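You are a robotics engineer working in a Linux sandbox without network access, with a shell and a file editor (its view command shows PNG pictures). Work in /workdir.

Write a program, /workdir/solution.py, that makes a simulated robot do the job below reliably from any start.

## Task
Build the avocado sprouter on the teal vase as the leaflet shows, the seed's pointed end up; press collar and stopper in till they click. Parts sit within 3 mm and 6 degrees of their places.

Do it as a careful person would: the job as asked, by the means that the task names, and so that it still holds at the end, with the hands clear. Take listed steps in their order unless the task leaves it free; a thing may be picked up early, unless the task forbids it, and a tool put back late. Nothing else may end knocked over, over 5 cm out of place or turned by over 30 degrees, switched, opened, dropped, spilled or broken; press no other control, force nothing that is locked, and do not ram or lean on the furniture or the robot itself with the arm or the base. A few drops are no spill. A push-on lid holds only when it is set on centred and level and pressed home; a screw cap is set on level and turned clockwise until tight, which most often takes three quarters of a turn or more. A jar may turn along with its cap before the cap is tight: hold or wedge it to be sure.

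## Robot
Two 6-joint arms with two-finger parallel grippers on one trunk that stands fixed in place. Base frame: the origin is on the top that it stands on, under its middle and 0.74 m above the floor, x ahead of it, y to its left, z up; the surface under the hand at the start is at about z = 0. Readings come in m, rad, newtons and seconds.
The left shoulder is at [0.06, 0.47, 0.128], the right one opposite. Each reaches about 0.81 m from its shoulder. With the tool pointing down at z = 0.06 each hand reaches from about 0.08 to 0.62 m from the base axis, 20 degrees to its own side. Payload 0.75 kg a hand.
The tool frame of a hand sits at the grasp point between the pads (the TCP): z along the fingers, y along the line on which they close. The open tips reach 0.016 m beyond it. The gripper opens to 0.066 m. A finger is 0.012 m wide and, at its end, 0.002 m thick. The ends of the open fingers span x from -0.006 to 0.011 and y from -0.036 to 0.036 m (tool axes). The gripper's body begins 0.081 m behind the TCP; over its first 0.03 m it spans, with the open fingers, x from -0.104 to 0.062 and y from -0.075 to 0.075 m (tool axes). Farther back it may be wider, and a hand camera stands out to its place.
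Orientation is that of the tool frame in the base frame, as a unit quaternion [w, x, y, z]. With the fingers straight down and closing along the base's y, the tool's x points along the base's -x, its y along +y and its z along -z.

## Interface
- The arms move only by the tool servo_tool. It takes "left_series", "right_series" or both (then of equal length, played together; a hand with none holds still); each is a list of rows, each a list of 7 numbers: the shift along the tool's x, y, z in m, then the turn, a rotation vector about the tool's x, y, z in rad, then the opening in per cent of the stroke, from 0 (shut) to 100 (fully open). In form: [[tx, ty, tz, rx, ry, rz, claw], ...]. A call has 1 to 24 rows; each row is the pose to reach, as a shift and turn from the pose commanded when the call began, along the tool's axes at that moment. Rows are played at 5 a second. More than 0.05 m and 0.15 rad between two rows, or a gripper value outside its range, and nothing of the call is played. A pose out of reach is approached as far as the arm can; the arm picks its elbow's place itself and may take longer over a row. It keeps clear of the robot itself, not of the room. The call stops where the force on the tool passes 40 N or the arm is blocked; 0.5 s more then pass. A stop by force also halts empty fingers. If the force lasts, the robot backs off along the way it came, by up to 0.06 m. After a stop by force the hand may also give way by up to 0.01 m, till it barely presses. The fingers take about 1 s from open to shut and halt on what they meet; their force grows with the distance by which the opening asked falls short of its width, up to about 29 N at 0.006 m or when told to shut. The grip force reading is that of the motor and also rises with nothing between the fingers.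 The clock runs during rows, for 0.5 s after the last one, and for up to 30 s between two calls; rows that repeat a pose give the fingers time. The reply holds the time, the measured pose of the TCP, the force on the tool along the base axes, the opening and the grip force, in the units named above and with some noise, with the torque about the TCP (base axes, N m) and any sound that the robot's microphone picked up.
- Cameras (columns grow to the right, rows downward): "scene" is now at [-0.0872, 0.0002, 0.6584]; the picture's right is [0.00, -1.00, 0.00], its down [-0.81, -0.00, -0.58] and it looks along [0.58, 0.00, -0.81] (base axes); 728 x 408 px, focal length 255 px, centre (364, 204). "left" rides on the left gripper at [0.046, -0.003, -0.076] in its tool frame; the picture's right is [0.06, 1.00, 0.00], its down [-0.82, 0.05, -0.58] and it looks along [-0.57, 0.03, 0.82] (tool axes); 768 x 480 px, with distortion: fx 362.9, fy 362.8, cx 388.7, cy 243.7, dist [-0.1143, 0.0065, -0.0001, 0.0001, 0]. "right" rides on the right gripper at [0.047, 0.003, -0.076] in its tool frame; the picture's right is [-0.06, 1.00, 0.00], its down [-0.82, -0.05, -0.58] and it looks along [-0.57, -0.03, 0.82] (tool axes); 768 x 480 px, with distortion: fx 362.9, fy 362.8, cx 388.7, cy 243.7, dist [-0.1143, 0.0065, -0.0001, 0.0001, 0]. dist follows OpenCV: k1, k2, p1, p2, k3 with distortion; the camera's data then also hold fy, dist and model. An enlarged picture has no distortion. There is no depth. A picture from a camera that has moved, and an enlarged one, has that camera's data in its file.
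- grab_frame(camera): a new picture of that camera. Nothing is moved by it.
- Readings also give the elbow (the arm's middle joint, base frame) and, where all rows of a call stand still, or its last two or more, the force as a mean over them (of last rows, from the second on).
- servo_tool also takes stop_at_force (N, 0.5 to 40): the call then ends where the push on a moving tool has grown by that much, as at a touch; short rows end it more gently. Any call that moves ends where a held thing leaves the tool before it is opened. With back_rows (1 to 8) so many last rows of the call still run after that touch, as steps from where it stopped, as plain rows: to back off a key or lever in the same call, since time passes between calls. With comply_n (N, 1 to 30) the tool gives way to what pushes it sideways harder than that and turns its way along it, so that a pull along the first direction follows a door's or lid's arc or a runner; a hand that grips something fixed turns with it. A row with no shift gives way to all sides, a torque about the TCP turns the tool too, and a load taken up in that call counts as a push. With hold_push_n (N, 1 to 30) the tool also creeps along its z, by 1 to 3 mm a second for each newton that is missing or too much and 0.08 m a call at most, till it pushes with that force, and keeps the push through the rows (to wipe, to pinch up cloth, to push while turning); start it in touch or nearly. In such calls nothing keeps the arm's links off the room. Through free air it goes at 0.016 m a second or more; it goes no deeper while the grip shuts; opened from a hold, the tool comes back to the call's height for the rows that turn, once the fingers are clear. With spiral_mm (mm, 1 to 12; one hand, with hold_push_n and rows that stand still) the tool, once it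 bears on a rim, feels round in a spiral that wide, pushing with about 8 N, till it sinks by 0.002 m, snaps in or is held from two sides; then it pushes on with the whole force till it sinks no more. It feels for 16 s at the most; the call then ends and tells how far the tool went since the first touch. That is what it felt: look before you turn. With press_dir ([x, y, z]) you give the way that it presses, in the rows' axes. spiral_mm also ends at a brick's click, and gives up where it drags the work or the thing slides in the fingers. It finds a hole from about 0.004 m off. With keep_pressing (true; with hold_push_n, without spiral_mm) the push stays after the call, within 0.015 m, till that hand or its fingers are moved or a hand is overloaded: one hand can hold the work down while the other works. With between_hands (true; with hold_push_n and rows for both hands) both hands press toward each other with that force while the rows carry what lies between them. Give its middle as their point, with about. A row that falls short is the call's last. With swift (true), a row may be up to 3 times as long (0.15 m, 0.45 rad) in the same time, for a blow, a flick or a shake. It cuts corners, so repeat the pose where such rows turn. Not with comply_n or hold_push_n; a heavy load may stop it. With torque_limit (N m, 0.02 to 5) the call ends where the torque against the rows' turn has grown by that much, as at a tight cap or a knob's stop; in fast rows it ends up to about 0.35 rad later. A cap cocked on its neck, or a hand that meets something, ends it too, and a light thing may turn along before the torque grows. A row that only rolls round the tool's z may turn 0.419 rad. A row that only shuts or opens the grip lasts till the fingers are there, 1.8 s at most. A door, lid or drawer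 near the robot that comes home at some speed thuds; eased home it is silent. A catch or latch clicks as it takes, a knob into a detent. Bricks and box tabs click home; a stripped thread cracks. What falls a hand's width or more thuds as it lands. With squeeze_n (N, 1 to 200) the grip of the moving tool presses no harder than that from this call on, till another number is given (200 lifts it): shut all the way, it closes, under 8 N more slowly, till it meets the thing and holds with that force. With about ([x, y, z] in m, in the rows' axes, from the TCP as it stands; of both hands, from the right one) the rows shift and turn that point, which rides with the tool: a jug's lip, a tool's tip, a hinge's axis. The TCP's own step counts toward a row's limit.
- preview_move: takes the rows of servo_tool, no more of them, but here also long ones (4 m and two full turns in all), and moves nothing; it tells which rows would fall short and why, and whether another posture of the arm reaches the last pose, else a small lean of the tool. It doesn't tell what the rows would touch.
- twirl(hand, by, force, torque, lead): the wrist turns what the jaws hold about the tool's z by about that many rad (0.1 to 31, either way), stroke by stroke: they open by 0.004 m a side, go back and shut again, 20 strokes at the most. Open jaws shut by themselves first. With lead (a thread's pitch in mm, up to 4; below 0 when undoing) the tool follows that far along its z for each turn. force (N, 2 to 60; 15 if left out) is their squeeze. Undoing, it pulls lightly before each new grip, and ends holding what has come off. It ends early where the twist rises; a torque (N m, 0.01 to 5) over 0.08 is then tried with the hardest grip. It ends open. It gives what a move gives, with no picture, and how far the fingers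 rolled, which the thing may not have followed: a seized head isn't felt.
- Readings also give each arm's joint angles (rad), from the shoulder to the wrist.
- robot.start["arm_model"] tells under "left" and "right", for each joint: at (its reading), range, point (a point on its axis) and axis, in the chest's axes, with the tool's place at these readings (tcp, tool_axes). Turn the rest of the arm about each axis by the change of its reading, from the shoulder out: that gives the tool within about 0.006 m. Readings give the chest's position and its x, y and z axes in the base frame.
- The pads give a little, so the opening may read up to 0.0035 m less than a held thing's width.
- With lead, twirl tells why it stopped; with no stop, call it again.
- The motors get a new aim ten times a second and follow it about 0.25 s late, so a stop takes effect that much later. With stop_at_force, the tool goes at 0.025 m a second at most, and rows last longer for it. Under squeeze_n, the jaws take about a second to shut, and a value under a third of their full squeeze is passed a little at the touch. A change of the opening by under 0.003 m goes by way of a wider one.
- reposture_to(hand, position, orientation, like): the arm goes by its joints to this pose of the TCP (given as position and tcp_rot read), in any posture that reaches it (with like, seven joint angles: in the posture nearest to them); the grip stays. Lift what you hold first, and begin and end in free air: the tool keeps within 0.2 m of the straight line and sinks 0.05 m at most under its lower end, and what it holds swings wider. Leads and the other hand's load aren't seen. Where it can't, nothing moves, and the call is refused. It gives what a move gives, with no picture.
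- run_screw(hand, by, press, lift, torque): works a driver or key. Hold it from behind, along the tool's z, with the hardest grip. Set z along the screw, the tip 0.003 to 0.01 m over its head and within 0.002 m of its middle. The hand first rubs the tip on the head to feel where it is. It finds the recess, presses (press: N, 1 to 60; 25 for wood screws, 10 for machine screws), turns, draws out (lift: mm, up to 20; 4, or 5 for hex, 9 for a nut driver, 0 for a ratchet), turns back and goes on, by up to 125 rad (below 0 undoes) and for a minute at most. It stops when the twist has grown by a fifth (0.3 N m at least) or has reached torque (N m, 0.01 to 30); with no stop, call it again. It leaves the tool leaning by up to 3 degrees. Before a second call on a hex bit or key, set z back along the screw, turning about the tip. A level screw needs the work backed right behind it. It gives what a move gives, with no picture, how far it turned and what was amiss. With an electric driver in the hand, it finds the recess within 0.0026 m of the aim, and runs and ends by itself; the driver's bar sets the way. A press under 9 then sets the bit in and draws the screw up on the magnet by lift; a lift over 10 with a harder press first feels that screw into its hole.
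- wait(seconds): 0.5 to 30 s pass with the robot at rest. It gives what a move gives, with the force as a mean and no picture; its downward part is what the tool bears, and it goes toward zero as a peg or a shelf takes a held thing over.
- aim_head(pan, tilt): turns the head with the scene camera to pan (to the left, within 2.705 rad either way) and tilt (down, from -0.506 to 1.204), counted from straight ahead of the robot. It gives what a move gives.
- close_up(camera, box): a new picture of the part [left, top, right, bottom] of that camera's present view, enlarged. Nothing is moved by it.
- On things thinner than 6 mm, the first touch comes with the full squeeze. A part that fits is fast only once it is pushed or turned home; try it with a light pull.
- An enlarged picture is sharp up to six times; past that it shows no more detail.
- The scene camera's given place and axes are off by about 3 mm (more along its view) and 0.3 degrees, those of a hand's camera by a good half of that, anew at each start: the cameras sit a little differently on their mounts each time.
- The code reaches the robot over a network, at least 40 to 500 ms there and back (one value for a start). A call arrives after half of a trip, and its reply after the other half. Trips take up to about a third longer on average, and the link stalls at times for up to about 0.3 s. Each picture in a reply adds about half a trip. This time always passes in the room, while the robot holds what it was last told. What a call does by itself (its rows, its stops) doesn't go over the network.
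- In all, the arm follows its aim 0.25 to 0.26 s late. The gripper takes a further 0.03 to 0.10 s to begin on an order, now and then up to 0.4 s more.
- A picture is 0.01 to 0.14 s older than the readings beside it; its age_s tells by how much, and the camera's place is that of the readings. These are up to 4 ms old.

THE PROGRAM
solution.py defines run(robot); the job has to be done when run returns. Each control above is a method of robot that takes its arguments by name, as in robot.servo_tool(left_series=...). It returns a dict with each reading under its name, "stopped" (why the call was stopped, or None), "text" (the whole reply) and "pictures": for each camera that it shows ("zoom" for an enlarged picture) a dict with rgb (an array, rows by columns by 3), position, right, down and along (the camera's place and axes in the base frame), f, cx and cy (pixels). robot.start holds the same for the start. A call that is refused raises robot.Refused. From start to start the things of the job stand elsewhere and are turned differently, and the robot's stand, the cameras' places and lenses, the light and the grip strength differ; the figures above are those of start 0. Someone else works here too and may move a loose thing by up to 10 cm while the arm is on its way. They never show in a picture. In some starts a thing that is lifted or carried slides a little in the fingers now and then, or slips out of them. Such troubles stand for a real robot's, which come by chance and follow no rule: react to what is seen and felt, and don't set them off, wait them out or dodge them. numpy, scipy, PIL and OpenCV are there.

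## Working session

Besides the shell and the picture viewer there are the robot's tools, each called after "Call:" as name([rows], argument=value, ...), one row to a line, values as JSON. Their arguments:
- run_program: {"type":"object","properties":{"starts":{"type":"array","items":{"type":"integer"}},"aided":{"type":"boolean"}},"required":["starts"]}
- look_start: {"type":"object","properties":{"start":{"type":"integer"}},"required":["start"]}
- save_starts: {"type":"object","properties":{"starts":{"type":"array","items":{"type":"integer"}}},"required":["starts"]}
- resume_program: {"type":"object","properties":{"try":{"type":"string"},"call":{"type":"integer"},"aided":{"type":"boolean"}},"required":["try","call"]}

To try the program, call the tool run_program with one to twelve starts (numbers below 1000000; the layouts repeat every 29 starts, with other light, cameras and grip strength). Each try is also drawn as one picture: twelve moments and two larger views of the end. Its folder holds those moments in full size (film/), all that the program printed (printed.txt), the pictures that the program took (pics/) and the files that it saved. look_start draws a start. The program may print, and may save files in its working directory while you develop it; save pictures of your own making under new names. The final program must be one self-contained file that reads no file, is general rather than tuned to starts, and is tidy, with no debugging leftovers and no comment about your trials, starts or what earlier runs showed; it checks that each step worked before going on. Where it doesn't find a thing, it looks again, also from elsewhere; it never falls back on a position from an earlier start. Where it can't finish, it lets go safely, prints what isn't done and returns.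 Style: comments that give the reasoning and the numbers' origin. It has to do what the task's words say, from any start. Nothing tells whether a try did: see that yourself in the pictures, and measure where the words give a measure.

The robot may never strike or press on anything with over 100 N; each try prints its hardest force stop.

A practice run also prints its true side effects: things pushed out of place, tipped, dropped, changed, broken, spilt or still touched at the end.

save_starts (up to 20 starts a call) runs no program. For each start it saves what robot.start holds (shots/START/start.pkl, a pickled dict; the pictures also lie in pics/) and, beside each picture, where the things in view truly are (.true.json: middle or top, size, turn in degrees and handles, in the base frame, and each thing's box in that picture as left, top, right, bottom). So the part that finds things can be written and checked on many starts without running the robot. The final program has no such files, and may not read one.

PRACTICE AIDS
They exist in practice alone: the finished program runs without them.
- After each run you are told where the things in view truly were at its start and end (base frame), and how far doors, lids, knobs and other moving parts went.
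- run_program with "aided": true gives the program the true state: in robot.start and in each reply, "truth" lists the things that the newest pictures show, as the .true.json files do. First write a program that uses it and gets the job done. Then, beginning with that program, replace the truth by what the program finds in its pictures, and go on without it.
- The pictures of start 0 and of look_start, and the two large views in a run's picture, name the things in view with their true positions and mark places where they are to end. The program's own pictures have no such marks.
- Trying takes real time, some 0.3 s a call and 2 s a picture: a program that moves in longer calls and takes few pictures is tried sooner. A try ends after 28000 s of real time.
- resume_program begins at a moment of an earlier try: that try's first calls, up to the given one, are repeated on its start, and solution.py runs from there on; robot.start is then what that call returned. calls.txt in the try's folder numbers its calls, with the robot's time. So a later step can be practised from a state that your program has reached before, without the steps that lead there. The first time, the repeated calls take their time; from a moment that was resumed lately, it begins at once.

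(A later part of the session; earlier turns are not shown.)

```bash
cd /workdir && cat src/50_calib.py src/60_room.py
```

```text
# ------------------------------------------------------------------ calibration on the wood grain

MAP_LOW, MAP_COUNT = np.array([-0.1, -0.64]), (760, 1180)  # the table, in cells of 1 mm
SCENE_DOUBT = np.repeat([3 * MM, 0.3 * DEG], 3)  # the scene camera's, from the data sheet

Record = namedtuple("Record", "arm read rays places firm whiten")


def tints(view):
    """Red over green and green over blue as logarithms, which shade leaves alone, and where
    the picture is bright enough to tell them."""
    colour = blur(view.rgb.astype(np.float32), 1.0) + 2
    return np.log(colour[..., :2] / colour[..., 1:]), (colour.max(2) > 42) & (view.open > 0)


def wood_tint(view, places):
    """The tint that this camera gives the table; colours are judged against it."""
    tint, bright = tints(view)
    values = sample(np.dstack([tint, bright]).astype(np.float32), view.project(places[None]))[0]
    values = values[values[:, 2] > 0.99, :2]
    return np.median(values, 0) if len(values) > 50 else None


def on_map(image, places):
    return sample(image, (places[..., 1::-1] - np.float32(MAP_LOW[::-1])) / MM)


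def grain(view, wood, cells, pose=None):
    """The wood's grain as seen at the cells of a millimetre grid, and where it is seen."""
    pixels = view.project(cells, pose)
    seen = (sample(wood, pixels) > 0.99).astype(np.float32)

    def mean(image, width):
        return blur(image * seen, width) / np.maximum(blur(seen, width), 1e-3)

    # The grain's lines lie some 8 mm apart; shadows are broader and noise is finer.
    shade = sample(view.log.mean(2), pixels)
    lines = mean(shade, 1.2) - mean(shade, 5)
    return lines * seen / np.sqrt(mean(lines ** 2, 15) + 0.005 ** 2), seen


def bare_wood(view):
    tint, bright = tints(view)
    wood = bright & (np.abs(tint - view.wood) < [0.14, 0.3]).all(2)
    return cv2.erode(wood.astype(np.float32), np.ones((7, 7), np.uint8))


class Calibration:
    """The hands truly stand degrees off their readings. Matching the table's grain in hand
    pictures against the scene camera's map of it gives all cameras' and joints' errors."""

    def __init__(self, arms):
        self.arms = arms
        self.scene_errors = np.zeros(6)
        self.records = []
        self.wood = {}  # by camera
        self.eye = self.lines = self.seen = self.bare = None

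    def chart(self, plan, bare):
        """Make the map, from a picture that has not been corrected yet."""
        keep("chart", plan, bare)  # DEBUG
        self.eye = plan.p
        self.lines, self.seen = grain(plan, bare_wood(plan) * bare, plan.cells)
        self.bare = plan.cells[::8, ::8][self.seen[::8, ::8] > 0]

    def correct(self, view):
        """Give a picture of the scene camera its calibrated pose."""
        view.p, view.R = view.p + self.scene_errors[:3], turn(self.scene_errors[3:]) @ view.R
        view.wood = self.wood.get("scene")
        return view

    def _true_places(self, places, errors):
        """Where places on the map truly lie."""
        errors = errors[..., None, :]
        return on_plane(self.eye + errors[..., :3], apply(turn(errors[..., 3:]), places - self.eye))

    def drift(self, place):
        """How far the table's true place lies from this place on the map."""
        place = place[None] * [1, 1, 0]
        return (self._true_places(place, self.scene_errors) - place)[0]

    @staticmethod
    def _patch(pose):
        """A grid on the table below a hand camera."""
        p, R = pose
        half = min(0.24, 1.4 * p[2])
        return level_grid(p[:2] + R[:2, 2] * p[2] - half, [int(2 * half / MM)] * 2, MM)

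    def _search(self, view, wood, pivot, doubt):
        """The likeliest pose of a camera that is off about its TCP by doubt times 4 degrees and
        8 mm. One line of grain is much like the next, so thousands of random poses each climb
        to a better match of their own, and the worse ones drop out round by round."""
        cells = self._patch((view.p, view.R))
        lines = grain(view, wood, cells)[0] * on_map(self.seen, cells)
        chance = np.random.default_rng(len(self.records))
        picks = chance.permutation(np.flatnonzero(np.abs(lines) > 0.8))[:400]
        if len(picks) < 400:
            return view.p, view.R
        rays, signs = cells.reshape(-1, 3)[picks] - view.p, np.sign(lines.ravel()[picks])
        focus = view.p + rays.mean(0)  # turns about this point keep the middle of a match

        def poses(changes):
            R = turn(changes[:, 3:])
            return focus + changes[:, :3] + R @ (view.p - focus), R

        def likeness(changes, count):
            scores = []
            for batch in np.array_split(changes.reshape(-1, 6), 1 + changes.size // 12000):
                p, R = map(np.float32, poses(batch))
                places = on_plane(p[:, None], np.float32(rays[:count]) @ np.swapaxes(R, 1, 2))
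                scores.append(on_map(self.lines, places) @ signs[:count])
            return np.concatenate(scores).reshape(changes.shape[:-1])

        changes = chance.normal(size=(100000, 6)) * np.repeat([8 * MM, 4 * DEG], 3)
        changes *= doubt * np.linspace(0, 1.5, len(changes))[:, None] ** 0.25
        changes[:, :3] += np.cross(changes[:, 3:], focus - pivot) - self.drift(focus)
        changes = changes[np.argsort(-likeness(changes, 120))[:3000]]
        strides = np.outer(np.linspace(0, 1, 8), np.repeat([1.8 * MM, 0.6 * DEG], 3))
        while len(changes) > 1:
            brood = changes[:, None] + chance.normal(size=(len(changes), 8, 6)) * strides
            scores = likeness(brood, 400)
            better = np.argsort(-scores.max(1))[:int(0.6 * len(changes))]
            changes = brood[better, scores[better].argmax(1)]
        p, R = poses(changes)
        return p[0], R[0] @ view.R

    def _align(self, view, wood, pose):
        """Slide the picture onto the map. Gives how alike they then are and, for each tile of
        the table, a ray of the camera, its place on the map and how firmly the grain fixes it."""
        p, R = pose
        for soften in (2.5, 1.2, 0.6):
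            cells = self._patch((p, R))
            lines, seen = grain(view, wood, cells, (p, R))
            mine, theirs = (np.dstack([image, *np.gradient(image, MM)])
                            for image in (blur(lines, soften), blur(self.lines, soften)))
            theirs = np.dstack([theirs, self.seen])
            use = cv2.erode(seen, np.ones((5, 5), np.uint8))[::3, ::3] > 0
            if use.sum() < 600:
                return 0.0, None
            mine, rays = mine[::3, ::3][use], (cells[::3, ::3][use] - p) @ R
            for _ in range(8):
                way = rays @ R.T
                places = on_plane(p, way)
                there = on_map(theirs, places[None])[0]
                miss = mine[:, 0] - there[:, 0]
                weight = (there[:, 3] > 0.99) / (1 + (miss / 0.7) ** 2)
                rows = []
                for slope in (mine[:, 1:3], there[:, 1:3]):
                    slope = np.c_[slope, -(slope * way[:, :2]).sum(1) / way[:, 2]]
                    rows.append(np.c_[slope, np.cross(places - p, slope)])
                # Slopes that the two pictures do not share are noise. Left in, they would
                # brake the slide along the grain, where the true slopes are slight.
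                shared, odd = (rows[0] + rows[1]) / 2, (rows[0] - rows[1]) / 2
                firm, noise = (shared.T * weight) @ shared, (odd.T * weight) @ odd
                most = np.abs(np.linalg.eigvals(np.linalg.solve(firm + np.eye(6), noise))).max()
                step = np.linalg.solve(firm - noise * 0.85 / max(most, 0.85) + np.eye(6),
                                       shared.T @ (weight * miss))
                p, R = p + step[:3], turn(step[3:]) @ R
                if p[2] < 0.02 or length(p - pose[0]) > 0.06:
                    return 0.0, None
        if np.count_nonzero(weight) < 600:
            return 0.0, None
        tiles = np.unique(np.floor(places[:, :2] / (len(cells) * MM / 8)), axis=0,
                          return_inverse=True)[1].ravel()
        ties = []
        for tile in np.flatnonzero(np.bincount(tiles, weight > 0) > 40):
            at = (tiles == tile) & (weight > 0)
            if np.corrcoef(mine[at, 0], there[at, 0])[0, 1] < 0.7:
                continue
            firm = (mine[at, 1:3].T * weight[at]) @ there[at, 1:3]
            values, ways = np.linalg.eigh((firm + firm.T) / 2)
            values = np.maximum(values, 0.01 * abs(values[1]))
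            pull = (mine[at, 1:3] + there[at, 1:3]).T @ (weight * miss)[at] / 2
            place = places[at].mean(0)
            doubt = np.sqrt(4 / values + (0.15 * MM) ** 2)
            ties.append(((place - p) @ R, place + np.r_[ways @ (pull @ ways / values), 0],
                         (ways / doubt).T))
        if len(ties) < 6:
            return 0.0, None
        alike = np.corrcoef(mine[weight > 0, 0], there[weight > 0, 0])[0, 1]
        return alike, [np.array(column) for column in zip(*ties)]

    def learnt(self, arm):
        return sum(record.arm is arm for record in self.records)

    def learn(self, arm, view):
        """Add a hand picture to the calibration, if its grain is recognised."""
        keep("learn", arm.side, view, arm.mount, arm.remount)  # DEBUG
        if self.wood.get(arm.side) is None:
            self.wood[arm.side] = wood_tint(view, self.bare)
        view.wood = self.wood[arm.side]
        if view.wood is None:
            return
        wood = bare_wood(view)
        # Three pictures tie an arm down to a few millimetres.
        doubt = 1.0 if self.learnt(arm) < 3 else 0.3
        alike, ties = self._align(view, wood, self._search(view, wood, arm.pose[0], doubt))
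        log("learn", arm.side, round(alike, 2), len(ties[0]) if ties else 0, end=" ")  # DEBUG
        if alike < 0.7:  # a true match gives about 0.9
            log()  # DEBUG
            return
        rays, places, firm = ties
        # The joint model leaves about 0.3 mm and 0.05 degrees of each pose unexplained.
        nudges = np.diag([0.3 * MM] * 3 + [0.05 * DEG] * 3)[:, None]
        way = rays @ view.R.T
        loose = apply(firm, (on_plane(view.p + nudges[..., :3], apply(turn(nudges[..., 3:]), way))
                             - on_plane(view.p, way))[..., :2]).reshape(6, -1)
        values, ways = np.linalg.eigh(np.eye(loose.shape[1]) + loose.T @ loose)
        self.records.append(Record(arm, view.read, rays, places, firm,
                                   ways / np.sqrt(values) @ ways.T))
        # A match that is a whole line off leaves ten times the gaps that a true one does.
        while self.records and max(gaps := self._solve()) > 1.5:
            log("DROP", np.round(gaps, 1), end=" ")  # DEBUG
            del self.records[np.argmax(gaps)]
        p0, R0 = arm.camera(view.read)  # DEBUG
        log("moved", np.round((p0 - view.p) / MM, 1), np.round(turn_vector(R0 @ view.R.T) / DEG, 2), "rms", np.round(gaps[-1], 2), np.round(max(gaps), 2))  # DEBUG

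    def _misses(self, errors):
        """Per record and row of errors, the weighted gaps between its rays and their places."""
        own = dict(zip(self.arms, np.split(errors[:, 6:], 2, 1)))
        for arm, read, rays, places, firm, whiten in self.records:
            p, R = arm.camera(read, own[arm])
            gap = on_plane(p[:, None], rays @ np.swapaxes(R, 1, 2)) \
                - self._true_places(places, errors[:, :6])
            yield apply(firm, gap[..., :2]).reshape(len(errors), -1) @ whiten

    def _solve(self):
        """Fit all errors to all records; gives the mean gap that is left in each."""
        doubt = np.r_[SCENE_DOUBT, ARM_DOUBT, ARM_DOUBT]
        state = np.concatenate([self.scene_errors] + [arm.errors for arm in self.arms]) / doubt
        probes = np.r_[np.zeros((1, len(state))), np.eye(len(state)) * 1e-3]
        for _ in range(8):
            parts = list(self._misses((state + probes) * doubt))
            misses = np.concatenate(parts, 1)
            slopes = (misses[1:] - misses[0]) / 1e-3
            weighted = slopes / np.sqrt(1 + misses[0] ** 2)
            step = np.linalg.solve(weighted @ slopes.T + np.eye(len(state)),
                                   -weighted @ misses[0] - state)
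            state += step
            if np.abs(step).max() < 0.005:
                break
        self.scene_errors, *own = np.split(state * doubt, [6, 6 + len(ARM_DOUBT)])
        for arm, errors in zip(self.arms, own):
            arm.adopt(errors)
        return [np.sqrt(np.mean(part[0] ** 2)) for part in parts]


# ------------------------------------------------------------------ keeping clear

TRAY_HALF = np.array([90, 120]) * MM
TRAY_FLOOR, TRAY_RIM, TRAY_WALL = 5 * MM, 14.5 * MM, 8 * MM
LEAFLET_WIDTH, LEAFLET_DEPTH, LEAFLET_TOP, LEAFLET_SLOPE = 0.42, 0.2, 0.265, 60 * DEG
WALL_AHEAD, WALL_RIGHT = 0.61, -0.625  # the table stands in a corner of the room
# Joints with the hand high over the arm's own side of the table, out of the head's view.
PARKED = np.array([0, -0.45, 1.55, 0, 1.7, 0])
STRAY = 0.1  # how far someone else may move a loose thing
POLE_FOOT, ARM_FOOT = 0.055, 0.11
POLE = np.array([[0, 0, 0], [-0.13, 0, 0.65]])  # the mast that carries the head
# Balls (x, y, z, radius in mm) round the gripper's rail, its camera, the bracket opposite
# and its motor, in the tool frame; read off pictures of the hand.
GRIPPER = np.array(
    [(x, y, -92, 17) for x in (-20, -2, 16) for y in range(-62, 63, 25)]
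    + [(51, 0, -84, 14), (-80, 0, -122, 33), (-45, 0, -135, 18)]
    + [(0, 0, z, 36) for z in (-130, -165, -200)]) * MM


def box_gap(local, half):
    """Signed distance to a box about the origin, in any number of dimensions."""
    beyond = np.abs(local) - half
    return length(np.maximum(beyond, 0)) + np.minimum(beyond.max(-1), 0)


def drum_gap(points, foot, axis, radius, height):
    along = (points - foot) @ axis
    out = length(points - foot - along[..., None] * axis)
    return box_gap(np.stack([out, along - height / 2], -1), [radius, height / 2])


def rod_gap(points, start, end, radius):
    share = np.clip((points - start) @ (end - start) / length(end - start) ** 2, 0, 1)
    return length(points - start - share[..., None] * (end - start)) - radius


def finger_balls(opening):
    """Points along the edges of both fingers, closest at the tips, and their carriages."""
    shares = np.array([0, 0.08, 0.17, 0.3, 0.45, 0.62, 0.8, 1])[:, None, None]
    points = (FINGER[:4] + shares * (FINGER[4:8] - FINGER[:4])).reshape(-1, 3)
    balls = np.r_[np.c_[points, np.zeros(len(points))],
                  np.array([(-10, 10, -65, 17), (15, 10, -65, 17)]) * MM] + [0, opening / 2, 0, 0]
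    return np.r_[balls, balls * [1, -1, 1, 1]]


def body_balls(body):
    """Points round a body's foot, waist and top."""
    ring = heading(np.arange(8) * np.pi / 4) @ swing(UP, body.axis).T * body.shape.radius
    points = np.concatenate([ring + body.at(share * body.shape.height) for share in (0, 0.5, 1)])
    return np.c_[points, np.zeros(len(points))]


class Room:
    """What is known to stand on the table, and how near an arm comes to it."""

    def __init__(self, arms):
        self.arms = arms
        self.bodies = {}  # by shape; a held part is its arm's load instead
        self.built = []  # the parts that are on the vase
        self.tray = None  # its middle and its axes
        self.leaflet = None  # the middle of its front edge and its axes

    def enter(self, body):
        """Note where a part is or, for a pile, all of its members."""
        if isinstance(body.shape, Pile):
            for shape, member in body.shape.members.items():
                self.bodies[shape] = Body(shape, body.at(member.p[2]))
        else:
            self.bodies[body.shape] = body

    def where(self, shape):
        if shape not in self.bodies:
            raise Setback(f"the {shape.name} was not found")
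        return self.bodies[shape]

    def pile(self):
        return Body(Pile(self.built), self.where(VASE).p * [1, 1, 0])

    def seat(self, shape):
        """The part in its place."""
        support, height = SEATS[shape]
        return Body(shape, self.where(support).at(height))

    def near(self, shape, point):
        """The other things that could hide a part at this point."""
        return [body for body in self.bodies.values()
                if body.shape is not shape and length(body.middle - point) < 0.25]

    def beyond_tray(self, points):
        if self.tray is None:
            return 1 + 0 * points[..., 2]
        return box_gap(((points - self.tray[0]) @ self.tray[1])[..., :2], TRAY_HALF)

    def floor(self, points):
        """The height of what a part at these points stands on."""
        return TRAY_FLOOR * (self.beyond_tray(points) < 0)

    def gaps(self, points, skip=(), stray=0.0):
        """Distance from points to the nearest thing other than the table and the arms' links."""
        gaps = [WALL_AHEAD - points[..., 0], points[..., 1] - WALL_RIGHT,
                drum_gap(points, POLE[0], UP, POLE_FOOT, 0.035), rod_gap(points, *POLE, 0.035)]
        for arm in self.arms:
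            foot = arm.shoulder * [1, 1, 0]
            gaps += [drum_gap(points, foot, UP, ARM_FOOT, 0.012), drum_gap(points, foot, UP, 0.075, 0.15)]
        for shape, body in self.bodies.items():
            if shape not in skip:
                gaps += [drum_gap(points, body.at(low), body.axis, radius, high - low)
                         for radius, low, high in shape.drums]
            if stray:
                gaps.append(drum_gap(points, body.middle * [1, 1, 0], UP, shape.radius + stray,
                                     body.surface()[:, 2].max() - 15 * MM))
        across_rim = np.stack([self.beyond_tray(points) + TRAY_WALL / 2, points[..., 2]], -1)
        gaps.append(box_gap(across_rim, [TRAY_WALL / 2, TRAY_RIM]))
        if self.leaflet is not None:
            local = (points - self.leaflet[0]) @ self.leaflet[1]
            gaps.append(np.maximum(
                local @ [-np.sin(LEAFLET_SLOPE), 0, np.cos(LEAFLET_SLOPE)],
                box_gap(local - [LEAFLET_DEPTH / 2, 0, 0],
                        [LEAFLET_DEPTH / 2, LEAFLET_WIDTH / 2, LEAFLET_TOP])))
        return np.min(gaps, 0)

    @staticmethod
    def balls(arm, q, opening, load=None):
        """For each row of true joints, the middles of balls that hold arm, hand and load,
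        and their radii."""
        # The fingers are placed to a millimetre; the rest is given 6 mm more.
        in_hand = np.concatenate([finger_balls(opening), GRIPPER + [0, 0, 0, 6 * MM]]
                                 + ([body_balls(load)] if load else []))
        joints, _, tool = arm.frames(q)
        hand = joints[..., 3:, :] + in_hand[:, :3] @ np.swapaxes(tool, -1, -2)
        shares = np.linspace(0.2, 1, 6)[:, None]
        links = [joints[..., i:i + 1, :] * (1 - shares) + joints[..., i + 1:i + 2, :] * shares
                 for i in (0, 1)]
        # The upper arm's lower half stands over its own foot and can meet nothing.
        # Its top is crooked, and the crook stands out behind the elbow.
        crook = arm.shoulder + (about_z(q[..., :1]) @ about_y(q[..., 1:2]))[..., 2] * arm.links[0]
        points = np.concatenate([hand, links[0][..., 3:, :], links[1], crook], -2)
        return points, np.r_[in_hand[:, 3], [0.045] * 9, 0.055]

    def ball_gaps(self, arm, q, opening, load=None, skip=(), stray=0.0):
        points, radii = self.balls(arm, q, opening, load)
        gaps = np.minimum(self.gaps(points, skip, stray), points[..., 2] - self.floor(points))
        for other in self.arms:
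            if other is not arm:
                joints = other.frames(other.joints)[0]
                for start, end, radius in zip(joints, joints[1:], (0.05, 0.05, 0.11)):
                    gaps = np.minimum(gaps, rod_gap(points, start, end, radius))
        return gaps - radii

    def clearance(self, arm, q, stray=0.0):
        """The least gap round the arm and its hand as that now is."""
        return self.ball_gaps(arm, q, max(arm.opening, arm.width), arm.load, (), stray).min(-1)

    def admits(self, arm, q, margin):
        return (arm.leeway(q) > 0) & (self.clearance(arm, q) > margin)

    def shafts(self, arm, q):
        """Clear ways straight up from q, of several lengths."""
        p, R = arm.forward(q)
        path = np.r_[[q], arm.inverse(p + np.outer(np.arange(1, 26) * 0.01, UP), R)]
        gaps, leeway = self.clearance(arm, path), arm.leeway(path)
        # Close to a thing or to a joint's end, a shaft only has to come no closer than its foot.
        clear = (gaps > min(gaps[0] - MM, 5 * MM)) & (leeway > min(leeway[0] - 0.01, 0))
        top = np.cumprod(clear).sum()
        return [path[:count] for count in np.unique(np.minimum([1, 3, 6, 10, 14, 19, 26], top))]

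    def route(self, arm, goal):
        """The shortest clear way found to the true joints goal, and its speed. Its first leg
        goes straight up and across, if need be drawn in, and its second straight down."""
        ways, downs = [], self.shafts(arm, goal)
        for up in self.shafts(arm, arm.joints):
            for down in downs:
                a, b = up[-1], down[-1]
                high = [np.r_[q[0], PARKED[1:5], (a[5] + b[5]) / 2] for q in (a, b)]
                arches = [[(a + b) / 2 - [0, lift, 0, 0, 0, 0]] for lift in (0, 0.1, 0.25)]
                for vias in (*arches, [np.mean(high, 0)], high):
                    ways.append((up, np.array([a, *vias, b]), down[::-1]))

        def effort(way):
            """The way's length; a load is best carried low, from where a fall does least harm."""
            p = arm.forward(np.r_[way[0][:1], way[1], way[2][-1:]])[0]
            return length(np.diff(p, axis=0)) @ (1 + bool(arm.load) * 10 * (p[1:, 2] + p[:-1, 2]))

        ways.sort(key=effort)
        # Where it can, the arm passes over all places that a thing may have been moved to.
        # At speed the soft joints cut corners by up to 2 cm.
        for stray, margin, speed in ((STRAY, 25 * MM, 0.15), (0, 25 * MM, 0.15), (0, 12 * MM, 0.06)):
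            for up, across, down in ways:
                ends = self.clearance(arm, across[[0, -1]], stray)
                if ends.min() < 0:
                    continue
                path = between(across, 0.03)
                run = np.r_[0, np.cumsum(length(np.diff(arm.forward(path)[0], axis=0)))]
                ramps = np.minimum(ends[0] + 0.3 * run, ends[1] + 0.3 * (run[-1] - run))
                if (self.clearance(arm, path, stray) > np.minimum(margin, ramps - MM)).all():
                    log("  route", arm.side, stray, margin, len(up), len(across), len(down))  # DEBUG
                    return np.r_[up, across], down, speed
        raise Setback(f"no clear way for the {arm.side} arm")
```

```bash
cd /workdir && cat src/70_survey.py src/80_scout.py
```

```text
# ------------------------------------------------------------------ finding things from above

# Lowest and highest tint of each thing against the wood's. Cork has the wood's own tint.
TINTS = {VASE: [(-9, -1.0), (-0.52, 0.2)], CRADLE: [(-0.2, 0.42), (0.2, 9)],
         SEED: [(0.11, -0.2), (0.42, 0.6)], DOME: [(-0.5, -0.45), (-0.18, -0.04)],
         STOPPER: [(0.46, -0.7), (9, 0.5)], "paper": [(-0.42, -0.75), (-0.12, -0.22)]}


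def tinted(view, thing):
    tint, bright = tints(view)
    low, high = TINTS[thing]
    mask = np.uint8(bright & ((tint - view.wood > low) & (tint - view.wood < high)).all(2))
    # Where two colours meet, a seam of two or three pixels has the tints in between.
    return cv2.morphologyEx(mask, cv2.MORPH_OPEN, disc(2)) > 0


def stitch(views):
    """Pictures from one eye as a single one that looks straight down, a pixel to the
    millimetre of table. In it every level circle or rectangle keeps its form."""
    cells, total, weight = level_grid(MAP_LOW, MAP_COUNT, MM), 0, 0
    for view in views:
        pixels = view.project(cells)
        inside = cv2.distanceTransform(np.uint8(view.open), cv2.DIST_L1, 3)
        share = sample(inside, pixels)[..., None] ** 2
        total, weight = total + share * sample(np.float32(view.rgb), pixels), weight + share
    eye = views[0].p
    row, column = (eye[:2] - MAP_LOW) / MM + 0.5
    plan = View({"rgb": total / np.maximum(weight, 1e-6), "position": eye, "right": [0, 1, 0],
                 "down": [1, 0, 0], "along": -UP, "f": eye[2] / MM, "cx": column, "cy": row})
    plan.open *= weight[..., 0] > 1
    plan.cells = cells
    return plan


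def off_robot(plan, arms):
    """The part of the plan that the mast and the parked arms leave free."""
    x, y = plan.cells[..., 0], plan.cells[..., 1]
    free = (plan.open > 0) & (x > -0.062) & (np.hypot(np.maximum(x, 0), y) > POLE_FOOT + 4 * MM)
    for arm in arms:
        inward = np.maximum((arm.shoulder[1] - y) * np.sign(arm.shoulder[1]), 0)
        free &= np.hypot(np.maximum(x - arm.shoulder[0], 0), inward) > ARM_FOOT + 5 * MM
    return free


def find_leaflet(plan, free):
    """The middle of the front edge of the largest sheet of paper, and the sheet's axes."""
    count, labels, stats, _ = cv2.connectedComponentsWithStats(
        np.uint8(grown(tinted(plan, "paper") & free, 4)))
    best = 1 + np.argmax(stats[1:, cv2.CC_STAT_AREA]) if count > 1 else 0
    if not best or stats[best, cv2.CC_STAT_AREA] < 12000:  # twice the dome's, which is as pale
        return None
    # Only what lies in long runs counts, so a dome in front of the sheet is not taken for it.
    points = plan.cells[::2, ::2][labels[::2, ::2] == best]
    best = (0, 0, 0)
    for angle in np.arange(-30, 30, 0.5) * DEG:
        counts = np.bincount(np.int32(points @ heading(angle) / (4 * MM)) + 100, minlength=9)
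        jumps = counts[2:] - counts[:-2]
        best = max(best, (jumps.max(), angle, (np.argmax(jumps) - 98.5) * 4 * MM))
    R = about_z(best[1])
    local = points @ R - [best[2], 0, 0]
    ends = np.percentile(local[(local[:, 0] > 0) & (local[:, 0] < 0.02), 1], [1, 99])
    return R @ [best[2] - 3 * MM, ends.mean(), 0], R


def open_table(plan, room):
    """The part of the plan that neither the robot nor any thing found so far covers."""
    free = off_robot(plan, room.arms) & (plan.cells[..., 0] < WALL_AHEAD) \
        & (plan.cells[..., 1] > WALL_RIGHT)
    outlines = [body.surface() for body in room.bodies.values()]
    if room.leaflet is not None:
        run = LEAFLET_TOP / np.tan(LEAFLET_SLOPE)
        corners = [(x, side * LEAFLET_WIDTH / 2, z) for x, z in ((0, 0), (run, LEAFLET_TOP))
                   for side in (-1.04, 1.04)]
        outlines.append(room.leaflet[0] + corners @ room.leaflet[1].T)
    for points in outlines:
        free &= ~grown(plan.covered(points), 6)
    return free


def find_tray(plan, free):
    """The rectangle of the tray's size that has the most edge along all four of its sides."""
    shade = cv2.resize(plan.log.mean(2), None, fx=0.5, fy=0.5, interpolation=cv2.INTER_AREA)
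    slopes = np.dstack(np.gradient(shade)) * free[::2, ::2, None]
    size, (tall, wide) = shade.shape[::-1], np.int32((TRAY_HALF - 2 * MM) / (2 * MM))
    best = (0.02, None)  # bare wood gives about half of this
    for angle in np.arange(-90, 90, 2.0):
        warp = cv2.getRotationMatrix2D((size[0] / 2, size[1] / 2), angle, 1)
        warp[1, 2] += (size[0] - size[1]) / 2
        turned = cv2.warpAffine(slopes, warp, (size[0],) * 2)[..., ::-1] @ np.float32(warp[:, :2].T)
        edges = np.minimum(np.abs(turned), 0.08)
        upright, level = cv2.blur(edges[..., 0], (3, 2 * tall)), cv2.blur(edges[..., 1], (2 * wide, 3))
        sides = [np.roll(upright, wide, 1), np.roll(upright, -wide, 1),
                 np.roll(level, tall, 0), np.roll(level, -tall, 0)]
        _, score, _, at = cv2.minMaxLoc(np.abs(np.prod(sides, 0)) ** 0.25)
        if score > best[0]:
            column, row = cv2.invertAffineTransform(warp) @ [*at, 1]
            middle = np.r_[MAP_LOW + (2 * np.array([row, column]) + 0.5) * MM, 0]
            best = (score, (middle, about_z(-angle * DEG)))
    log("tray", round(best[0], 3))  # DEBUG
    return best[1]


def resting(shape, view, pixel, room, axis=UP):
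    """The part at rest with this axis and with its middle at this pixel."""
    height = shape.height / 2 if abs(axis[2]) > 0.5 else shape.radius
    middle = on_plane(view.p, view.rays(pixel), height)
    middle = on_plane(view.p, view.rays(pixel), height + room.floor(middle))
    return Body(shape, middle - axis * shape.height / 2, axis)


def spots(plan, shape, room):
    """The pixels where the part's middle may be, the likeliest first."""
    free = open_table(plan, room)
    if shape in TINTS:
        evidence = np.float32(tinted(plan, shape) & free)
    else:
        # The collar is what has edges much sharper than the grain and is nothing else.
        free &= np.abs(room.beyond_tray(plan.cells) + 2 * MM) > 10 * MM
        slope = length(np.dstack(np.gradient(blur(plan.log.mean(2), 0.8))))
        evidence = np.float32(np.clip((slope - 0.02) / 0.03, 0, 1) * free)
    width = (int(1.6 * shape.radius / MM) | 1,) * 2
    for _ in range(3):
        _, share, _, pixel = cv2.minMaxLoc(cv2.blur(cv2.blur(evidence, width), width))
        log("  spot", shape.name, round(share, 2))  # DEBUG
        if share < 0.05:
            return
        yield pixel
        cv2.circle(evidence, pixel, width[0], 0, -1)


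# ------------------------------------------------------------------ looking round

# Reach, height, yaw off the arm's line and pitch for calibration, and the least turn of the
# waist outwards. They set each joint well apart and keep the camera steeply over the grain.
CALIBRATION_POSES = ((0.30, 0.16, 0, -25, -15), (0.26, 0.14, 20, -25, -85),
                     (0.34, 0.19, -60, -20, -85), (0.44, 0.12, 55, -10, -85),
                     (0.52, 0.10, 0, 12, -85))
# Reach and turn of the waist from which a hand sees what the head cannot.
LOOKOUTS = ((0.30, -80), (0.44, -60), (0.44, -35), (0.34, -5))
RESTING_AXES = [UP, -UP, *heading(np.arange(12) * np.pi / 6)]
# The ways in which a part that has not gone into its seat may lean.
LEANINGS = np.r_[[0 * UP], *(heading(np.arange(6) * np.pi / 3) * a * DEG for a in (11, 22))]


class Scout:
    """Keeps the room's picture of the table up to date."""

    def __init__(self, link):
        self.link = link
        self.arms = [Arm(link, "left"), Arm(link, "right")]
        self.room = Room(self.arms)
        self.calibration = Calibration(self.arms)
        self.overview = None

    def go(self, arm, goal, wary=False):
        """Move to the true joints goal; a wary arm looks again before it comes down."""
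        arm.bend()
        across, down, speed = self.room.route(arm, goal)
        if wary:
            arm.follow(across, speed)
            self.confirm(arm)
            arm.follow(down, speed / 2)
        else:
            arm.follow(np.r_[across, down], speed)

    def park(self, arm):
        if np.abs(arm.joints - PARKED).max() > 0.15:
            self.go(arm, PARKED)

    def zoom(self, points):
        """The head's enlarged picture of these points."""
        pixels = self.overview.project(np.array(points))
        low = np.clip(pixels.min(0), 0, self.overview.size - 20)
        high = np.clip(pixels.max(0), low + 20, self.overview.size)
        return self.calibration.correct(self.link.picture("scene", [*low, *high]))

    def zoom_on(self, *bodies):
        points = np.concatenate([body.surface() for body in bodies])
        margin = self.overview.R @ [0.045, 0.045, 0]
        return self.zoom(np.r_[points - margin, points + margin])

    def confirm(self, arm=None):
        """Make sure that all that the head or this hand can see is still where it was."""
        room = self.room
        things = [room.pile()] + [body for shape, body in room.bodies.items()
                                  if shape in PARTS and shape not in room.built]
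        view = self.zoom_on(*things)
        cameras = [(view, self.zoom_on)]
        if arm is not None:
            points, radii = room.balls(arm, arm.joints, arm.width, arm.load)
            for point, pixel, radius in zip(points, view.project(points), radii + 15 * MM):
                cv2.circle(view.open, np.int32(np.clip(pixel, -9999, 9999)),
                           int(radius * view.scale(point)), 0, -1)
            cameras.append((arm.look(), arm.look_at))
        for thing in things:
            others, scores = [other for other in things if other is not thing], []
            for view, enlarge in cameras:
                if view.shows(thing.surface()).mean() > 0.9 and max(scores, default=0) < FOUND:
                    scores.append(fit(thing, [view], 2 * MM, DEG, others=others).score)
                    log("  confirm", thing.shape.name, enlarge.__name__, round(scores[-1], 2))  # DEBUG
                    if scores[-1] < FOUND:
                        scores.append(refit(thing, [enlarge(thing)], MM, DEG, [0 * UP], others).score)
            if max(scores, default=1) < FOUND:
                for view, enlarge in cameras:  # DEBUG
                    show(view, things, "gone_" + enlarge.__name__)  # DEBUG
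                raise Setback(f"the {thing.shape.name} is no longer where it was")

    def recognise(self, shape, middle, view, reach):
        """How a loose part lies near this point: the way of resting that fits the view best."""
        others, pixel = self.room.near(shape, middle), view.project(middle)
        guesses = [resting(shape, view, pixel, self.room, axis)
                   for axis in (RESTING_AXES if shape in PARTS else [UP])]
        guesses = slide(guesses, view, reach, others)
        guesses[2:] = sorted(guesses[2:], key=score_of)[-3:]
        found = []
        for guess in guesses:
            # A part may stand a few degrees aslant, with its rim on the tray's.
            lean = [3, 3, 0] if abs(guess.axis[2]) > 0.5 else [4, 4, 10]
            found.append(fit(guess, [view], np.array([2, 2, 0.7]) * MM, np.array(lean) * DEG,
                             others=others))
        log("   ", shape.name, [round(b.score, 2) for b in found])  # DEBUG
        return max(found, key=lambda body: body.score + 0.05 * (body.axis[2] > 0.5))

    def on_pile(self, shape, view):
        """How the part sits at its seat, going by this view."""
        seat = self.room.seat(shape)
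        return refit(seat, [view], 1.5 * MM, 2 * DEG, LEANINGS, self.room.near(shape, seat.p))

    def take_stock(self, view):
        """Note which parts are on the vase still, and whether the next one is perched there."""
        room = self.room
        while room.built and self.on_pile(room.built[-1], view).score < 0.7 * FOUND:
            del room.bodies[room.built.pop()]
        for shape in PARTS[len(room.built):][:1]:
            body = self.on_pile(shape, view)
            log("  perched?", shape.name, round(body.score, 2))  # DEBUG
            if body.score > 1.4 * FOUND:  # the pile's own edges flatter the score
                room.enter(body)

    def search(self, plan, enlarge):
        """Look in a plan for all that is not found yet; enlarge gives a closer picture."""
        room = self.room
        # Each thing that is found is left out of the search for the fainter ones after it.
        for shape in (VASE, CRADLE, STOPPER, SEED, DOME, COLLAR):
            for pixel in () if shape in room.bodies else spots(plan, shape, room):
                forms = [Pile(room.built), VASE] if shape is VASE and room.built else [shape]
                guess = resting(forms[0], plan, pixel, room)
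                view = enlarge(guess)
                body = max((self.recognise(form, guess.middle, view, 25 * MM) for form in forms),
                           key=score_of)
                show(view, [body], "find")  # DEBUG
                if body.score > FOUND:
                    log("  found", shape.name, np.round(body.axis, 2), truth(body))  # DEBUG
                    room.enter(body)
                    if shape is VASE:
                        room.enter(room.pile())
                        self.take_stock(view)
                    break

    def survey(self):
        """Find the leaflet, the tray, the vase and the loose parts with the head."""
        room = self.room
        plan = stitch([self.zoom([[x, y, 0] for x in xs for y in ys])
                       for xs in ((-0.09, 0.22), (0.2, 0.7)) for ys in ((-0.64, -0.28), (-0.3, 0.12), (0.1, 0.54))])
        # Between the two arms' feet most of what the head sees is table.
        middle = level_grid([0.05, -0.3], (30, 65), 10 * MM).reshape(-1, 3)
        plan.wood = self.calibration.wood["scene"] = wood_tint(plan, middle)
        room.bodies = {}
        room.leaflet = find_leaflet(plan, off_robot(plan, self.arms))
        room.tray = find_tray(plan, open_table(plan, room))
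        self.search(plan, self.zoom_on)
        return plan

    def look_round(self):
        """Let the hands look from other sides for whatever the head has not found."""
        room = self.room
        for arm in self.arms[::-1]:
            for reach, waist in LOOKOUTS:
                bearing = np.sign(arm.shoulder[1]) * waist * DEG
                q = arm.inverse(arm.shoulder * [1, 1, 0] + heading(bearing) * reach + 0.2 * UP,
                                hand_axes(bearing, -12 * DEG))
                if len(room.bodies) <= len(PARTS) and not arm.load and room.admits(arm, q, 0.03):
                    arm.opening = STROKE
                    self.go(arm, q)
                    plan = stitch([arm.look()])
                    plan.wood = self.calibration.wood[arm.side]
                    self.search(plan, arm.look_at)
            self.park(arm)

    def over_grain(self, arm, reach, height, yaw, pitch, waist):
        """The joints for a calibration pose, with the waist turned to where it sees bare wood."""
        bearings = np.sign(arm.shoulder[1]) * np.arange(waist, 11, 5) * DEG
        postures = arm.inverse(arm.shoulder * [1, 1, 0] + heading(bearings) * reach + height * UP,
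                               hand_axes(bearings + yaw * DEG, pitch * DEG))
        postures = postures[self.room.admits(arm, postures, 0.04)]
        view, bare, wood = arm.mask_fingers(arm.lens), self.calibration.bare, []
        for view.p, view.R in zip(*arm.camera(arm.read_joints(postures))):
            wood.append(np.sum(view.shows(bare) & (length(bare - view.p) < 1.4 * view.p[2])))
        # The first bearings lead over the middle of the table, where the work is.
        return postures[np.argmax(np.array(wood) >= 0.7 * max(wood))] if wood else None

    def calibrate(self, arm):
        """Show the hand's camera the grain from several postures, if need be again from higher."""
        sighted = arm.sight_fingers()
        for rise, enough in ((0.0, 5), (0.06, 4)):
            for reach, height, *angles in CALIBRATION_POSES:
                q = self.over_grain(arm, reach, height + rise, *angles)
                if q is not None and self.calibration.learnt(arm) < enough:
                    self.go(arm, q)
                    sighted = sighted or arm.sight_fingers()
                    self.calibration.learn(arm, arm.look())
        self.park(arm)
        arm.calibrated = self.calibration.learnt(arm) >= 3

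    def begin(self):
        for arm in self.arms:
            arm.bend()
            arm.follow([arm.joints + [0, -0.3, 0, 0, 0, 0], PARKED])
        self.link.call("aim_head", pan=0.0, tilt=1.1)
        self.overview = self.link.picture("scene")
        room, plan = self.room, self.survey()
        # The table top ends about 4 cm short of the right wall.
        self.calibration.chart(plan, open_table(plan, room) & (plan.cells[..., 1] > WALL_RIGHT + 0.06)
                               & (room.beyond_tray(plan.cells) > 15 * MM))
        for arm in self.arms:
            self.calibrate(arm)
        for place in [body.p for body in room.bodies.values()] + \
                [thing[0] for thing in (room.tray, room.leaflet) if thing]:
            place += self.calibration.drift(place)
        self.look_round()
```

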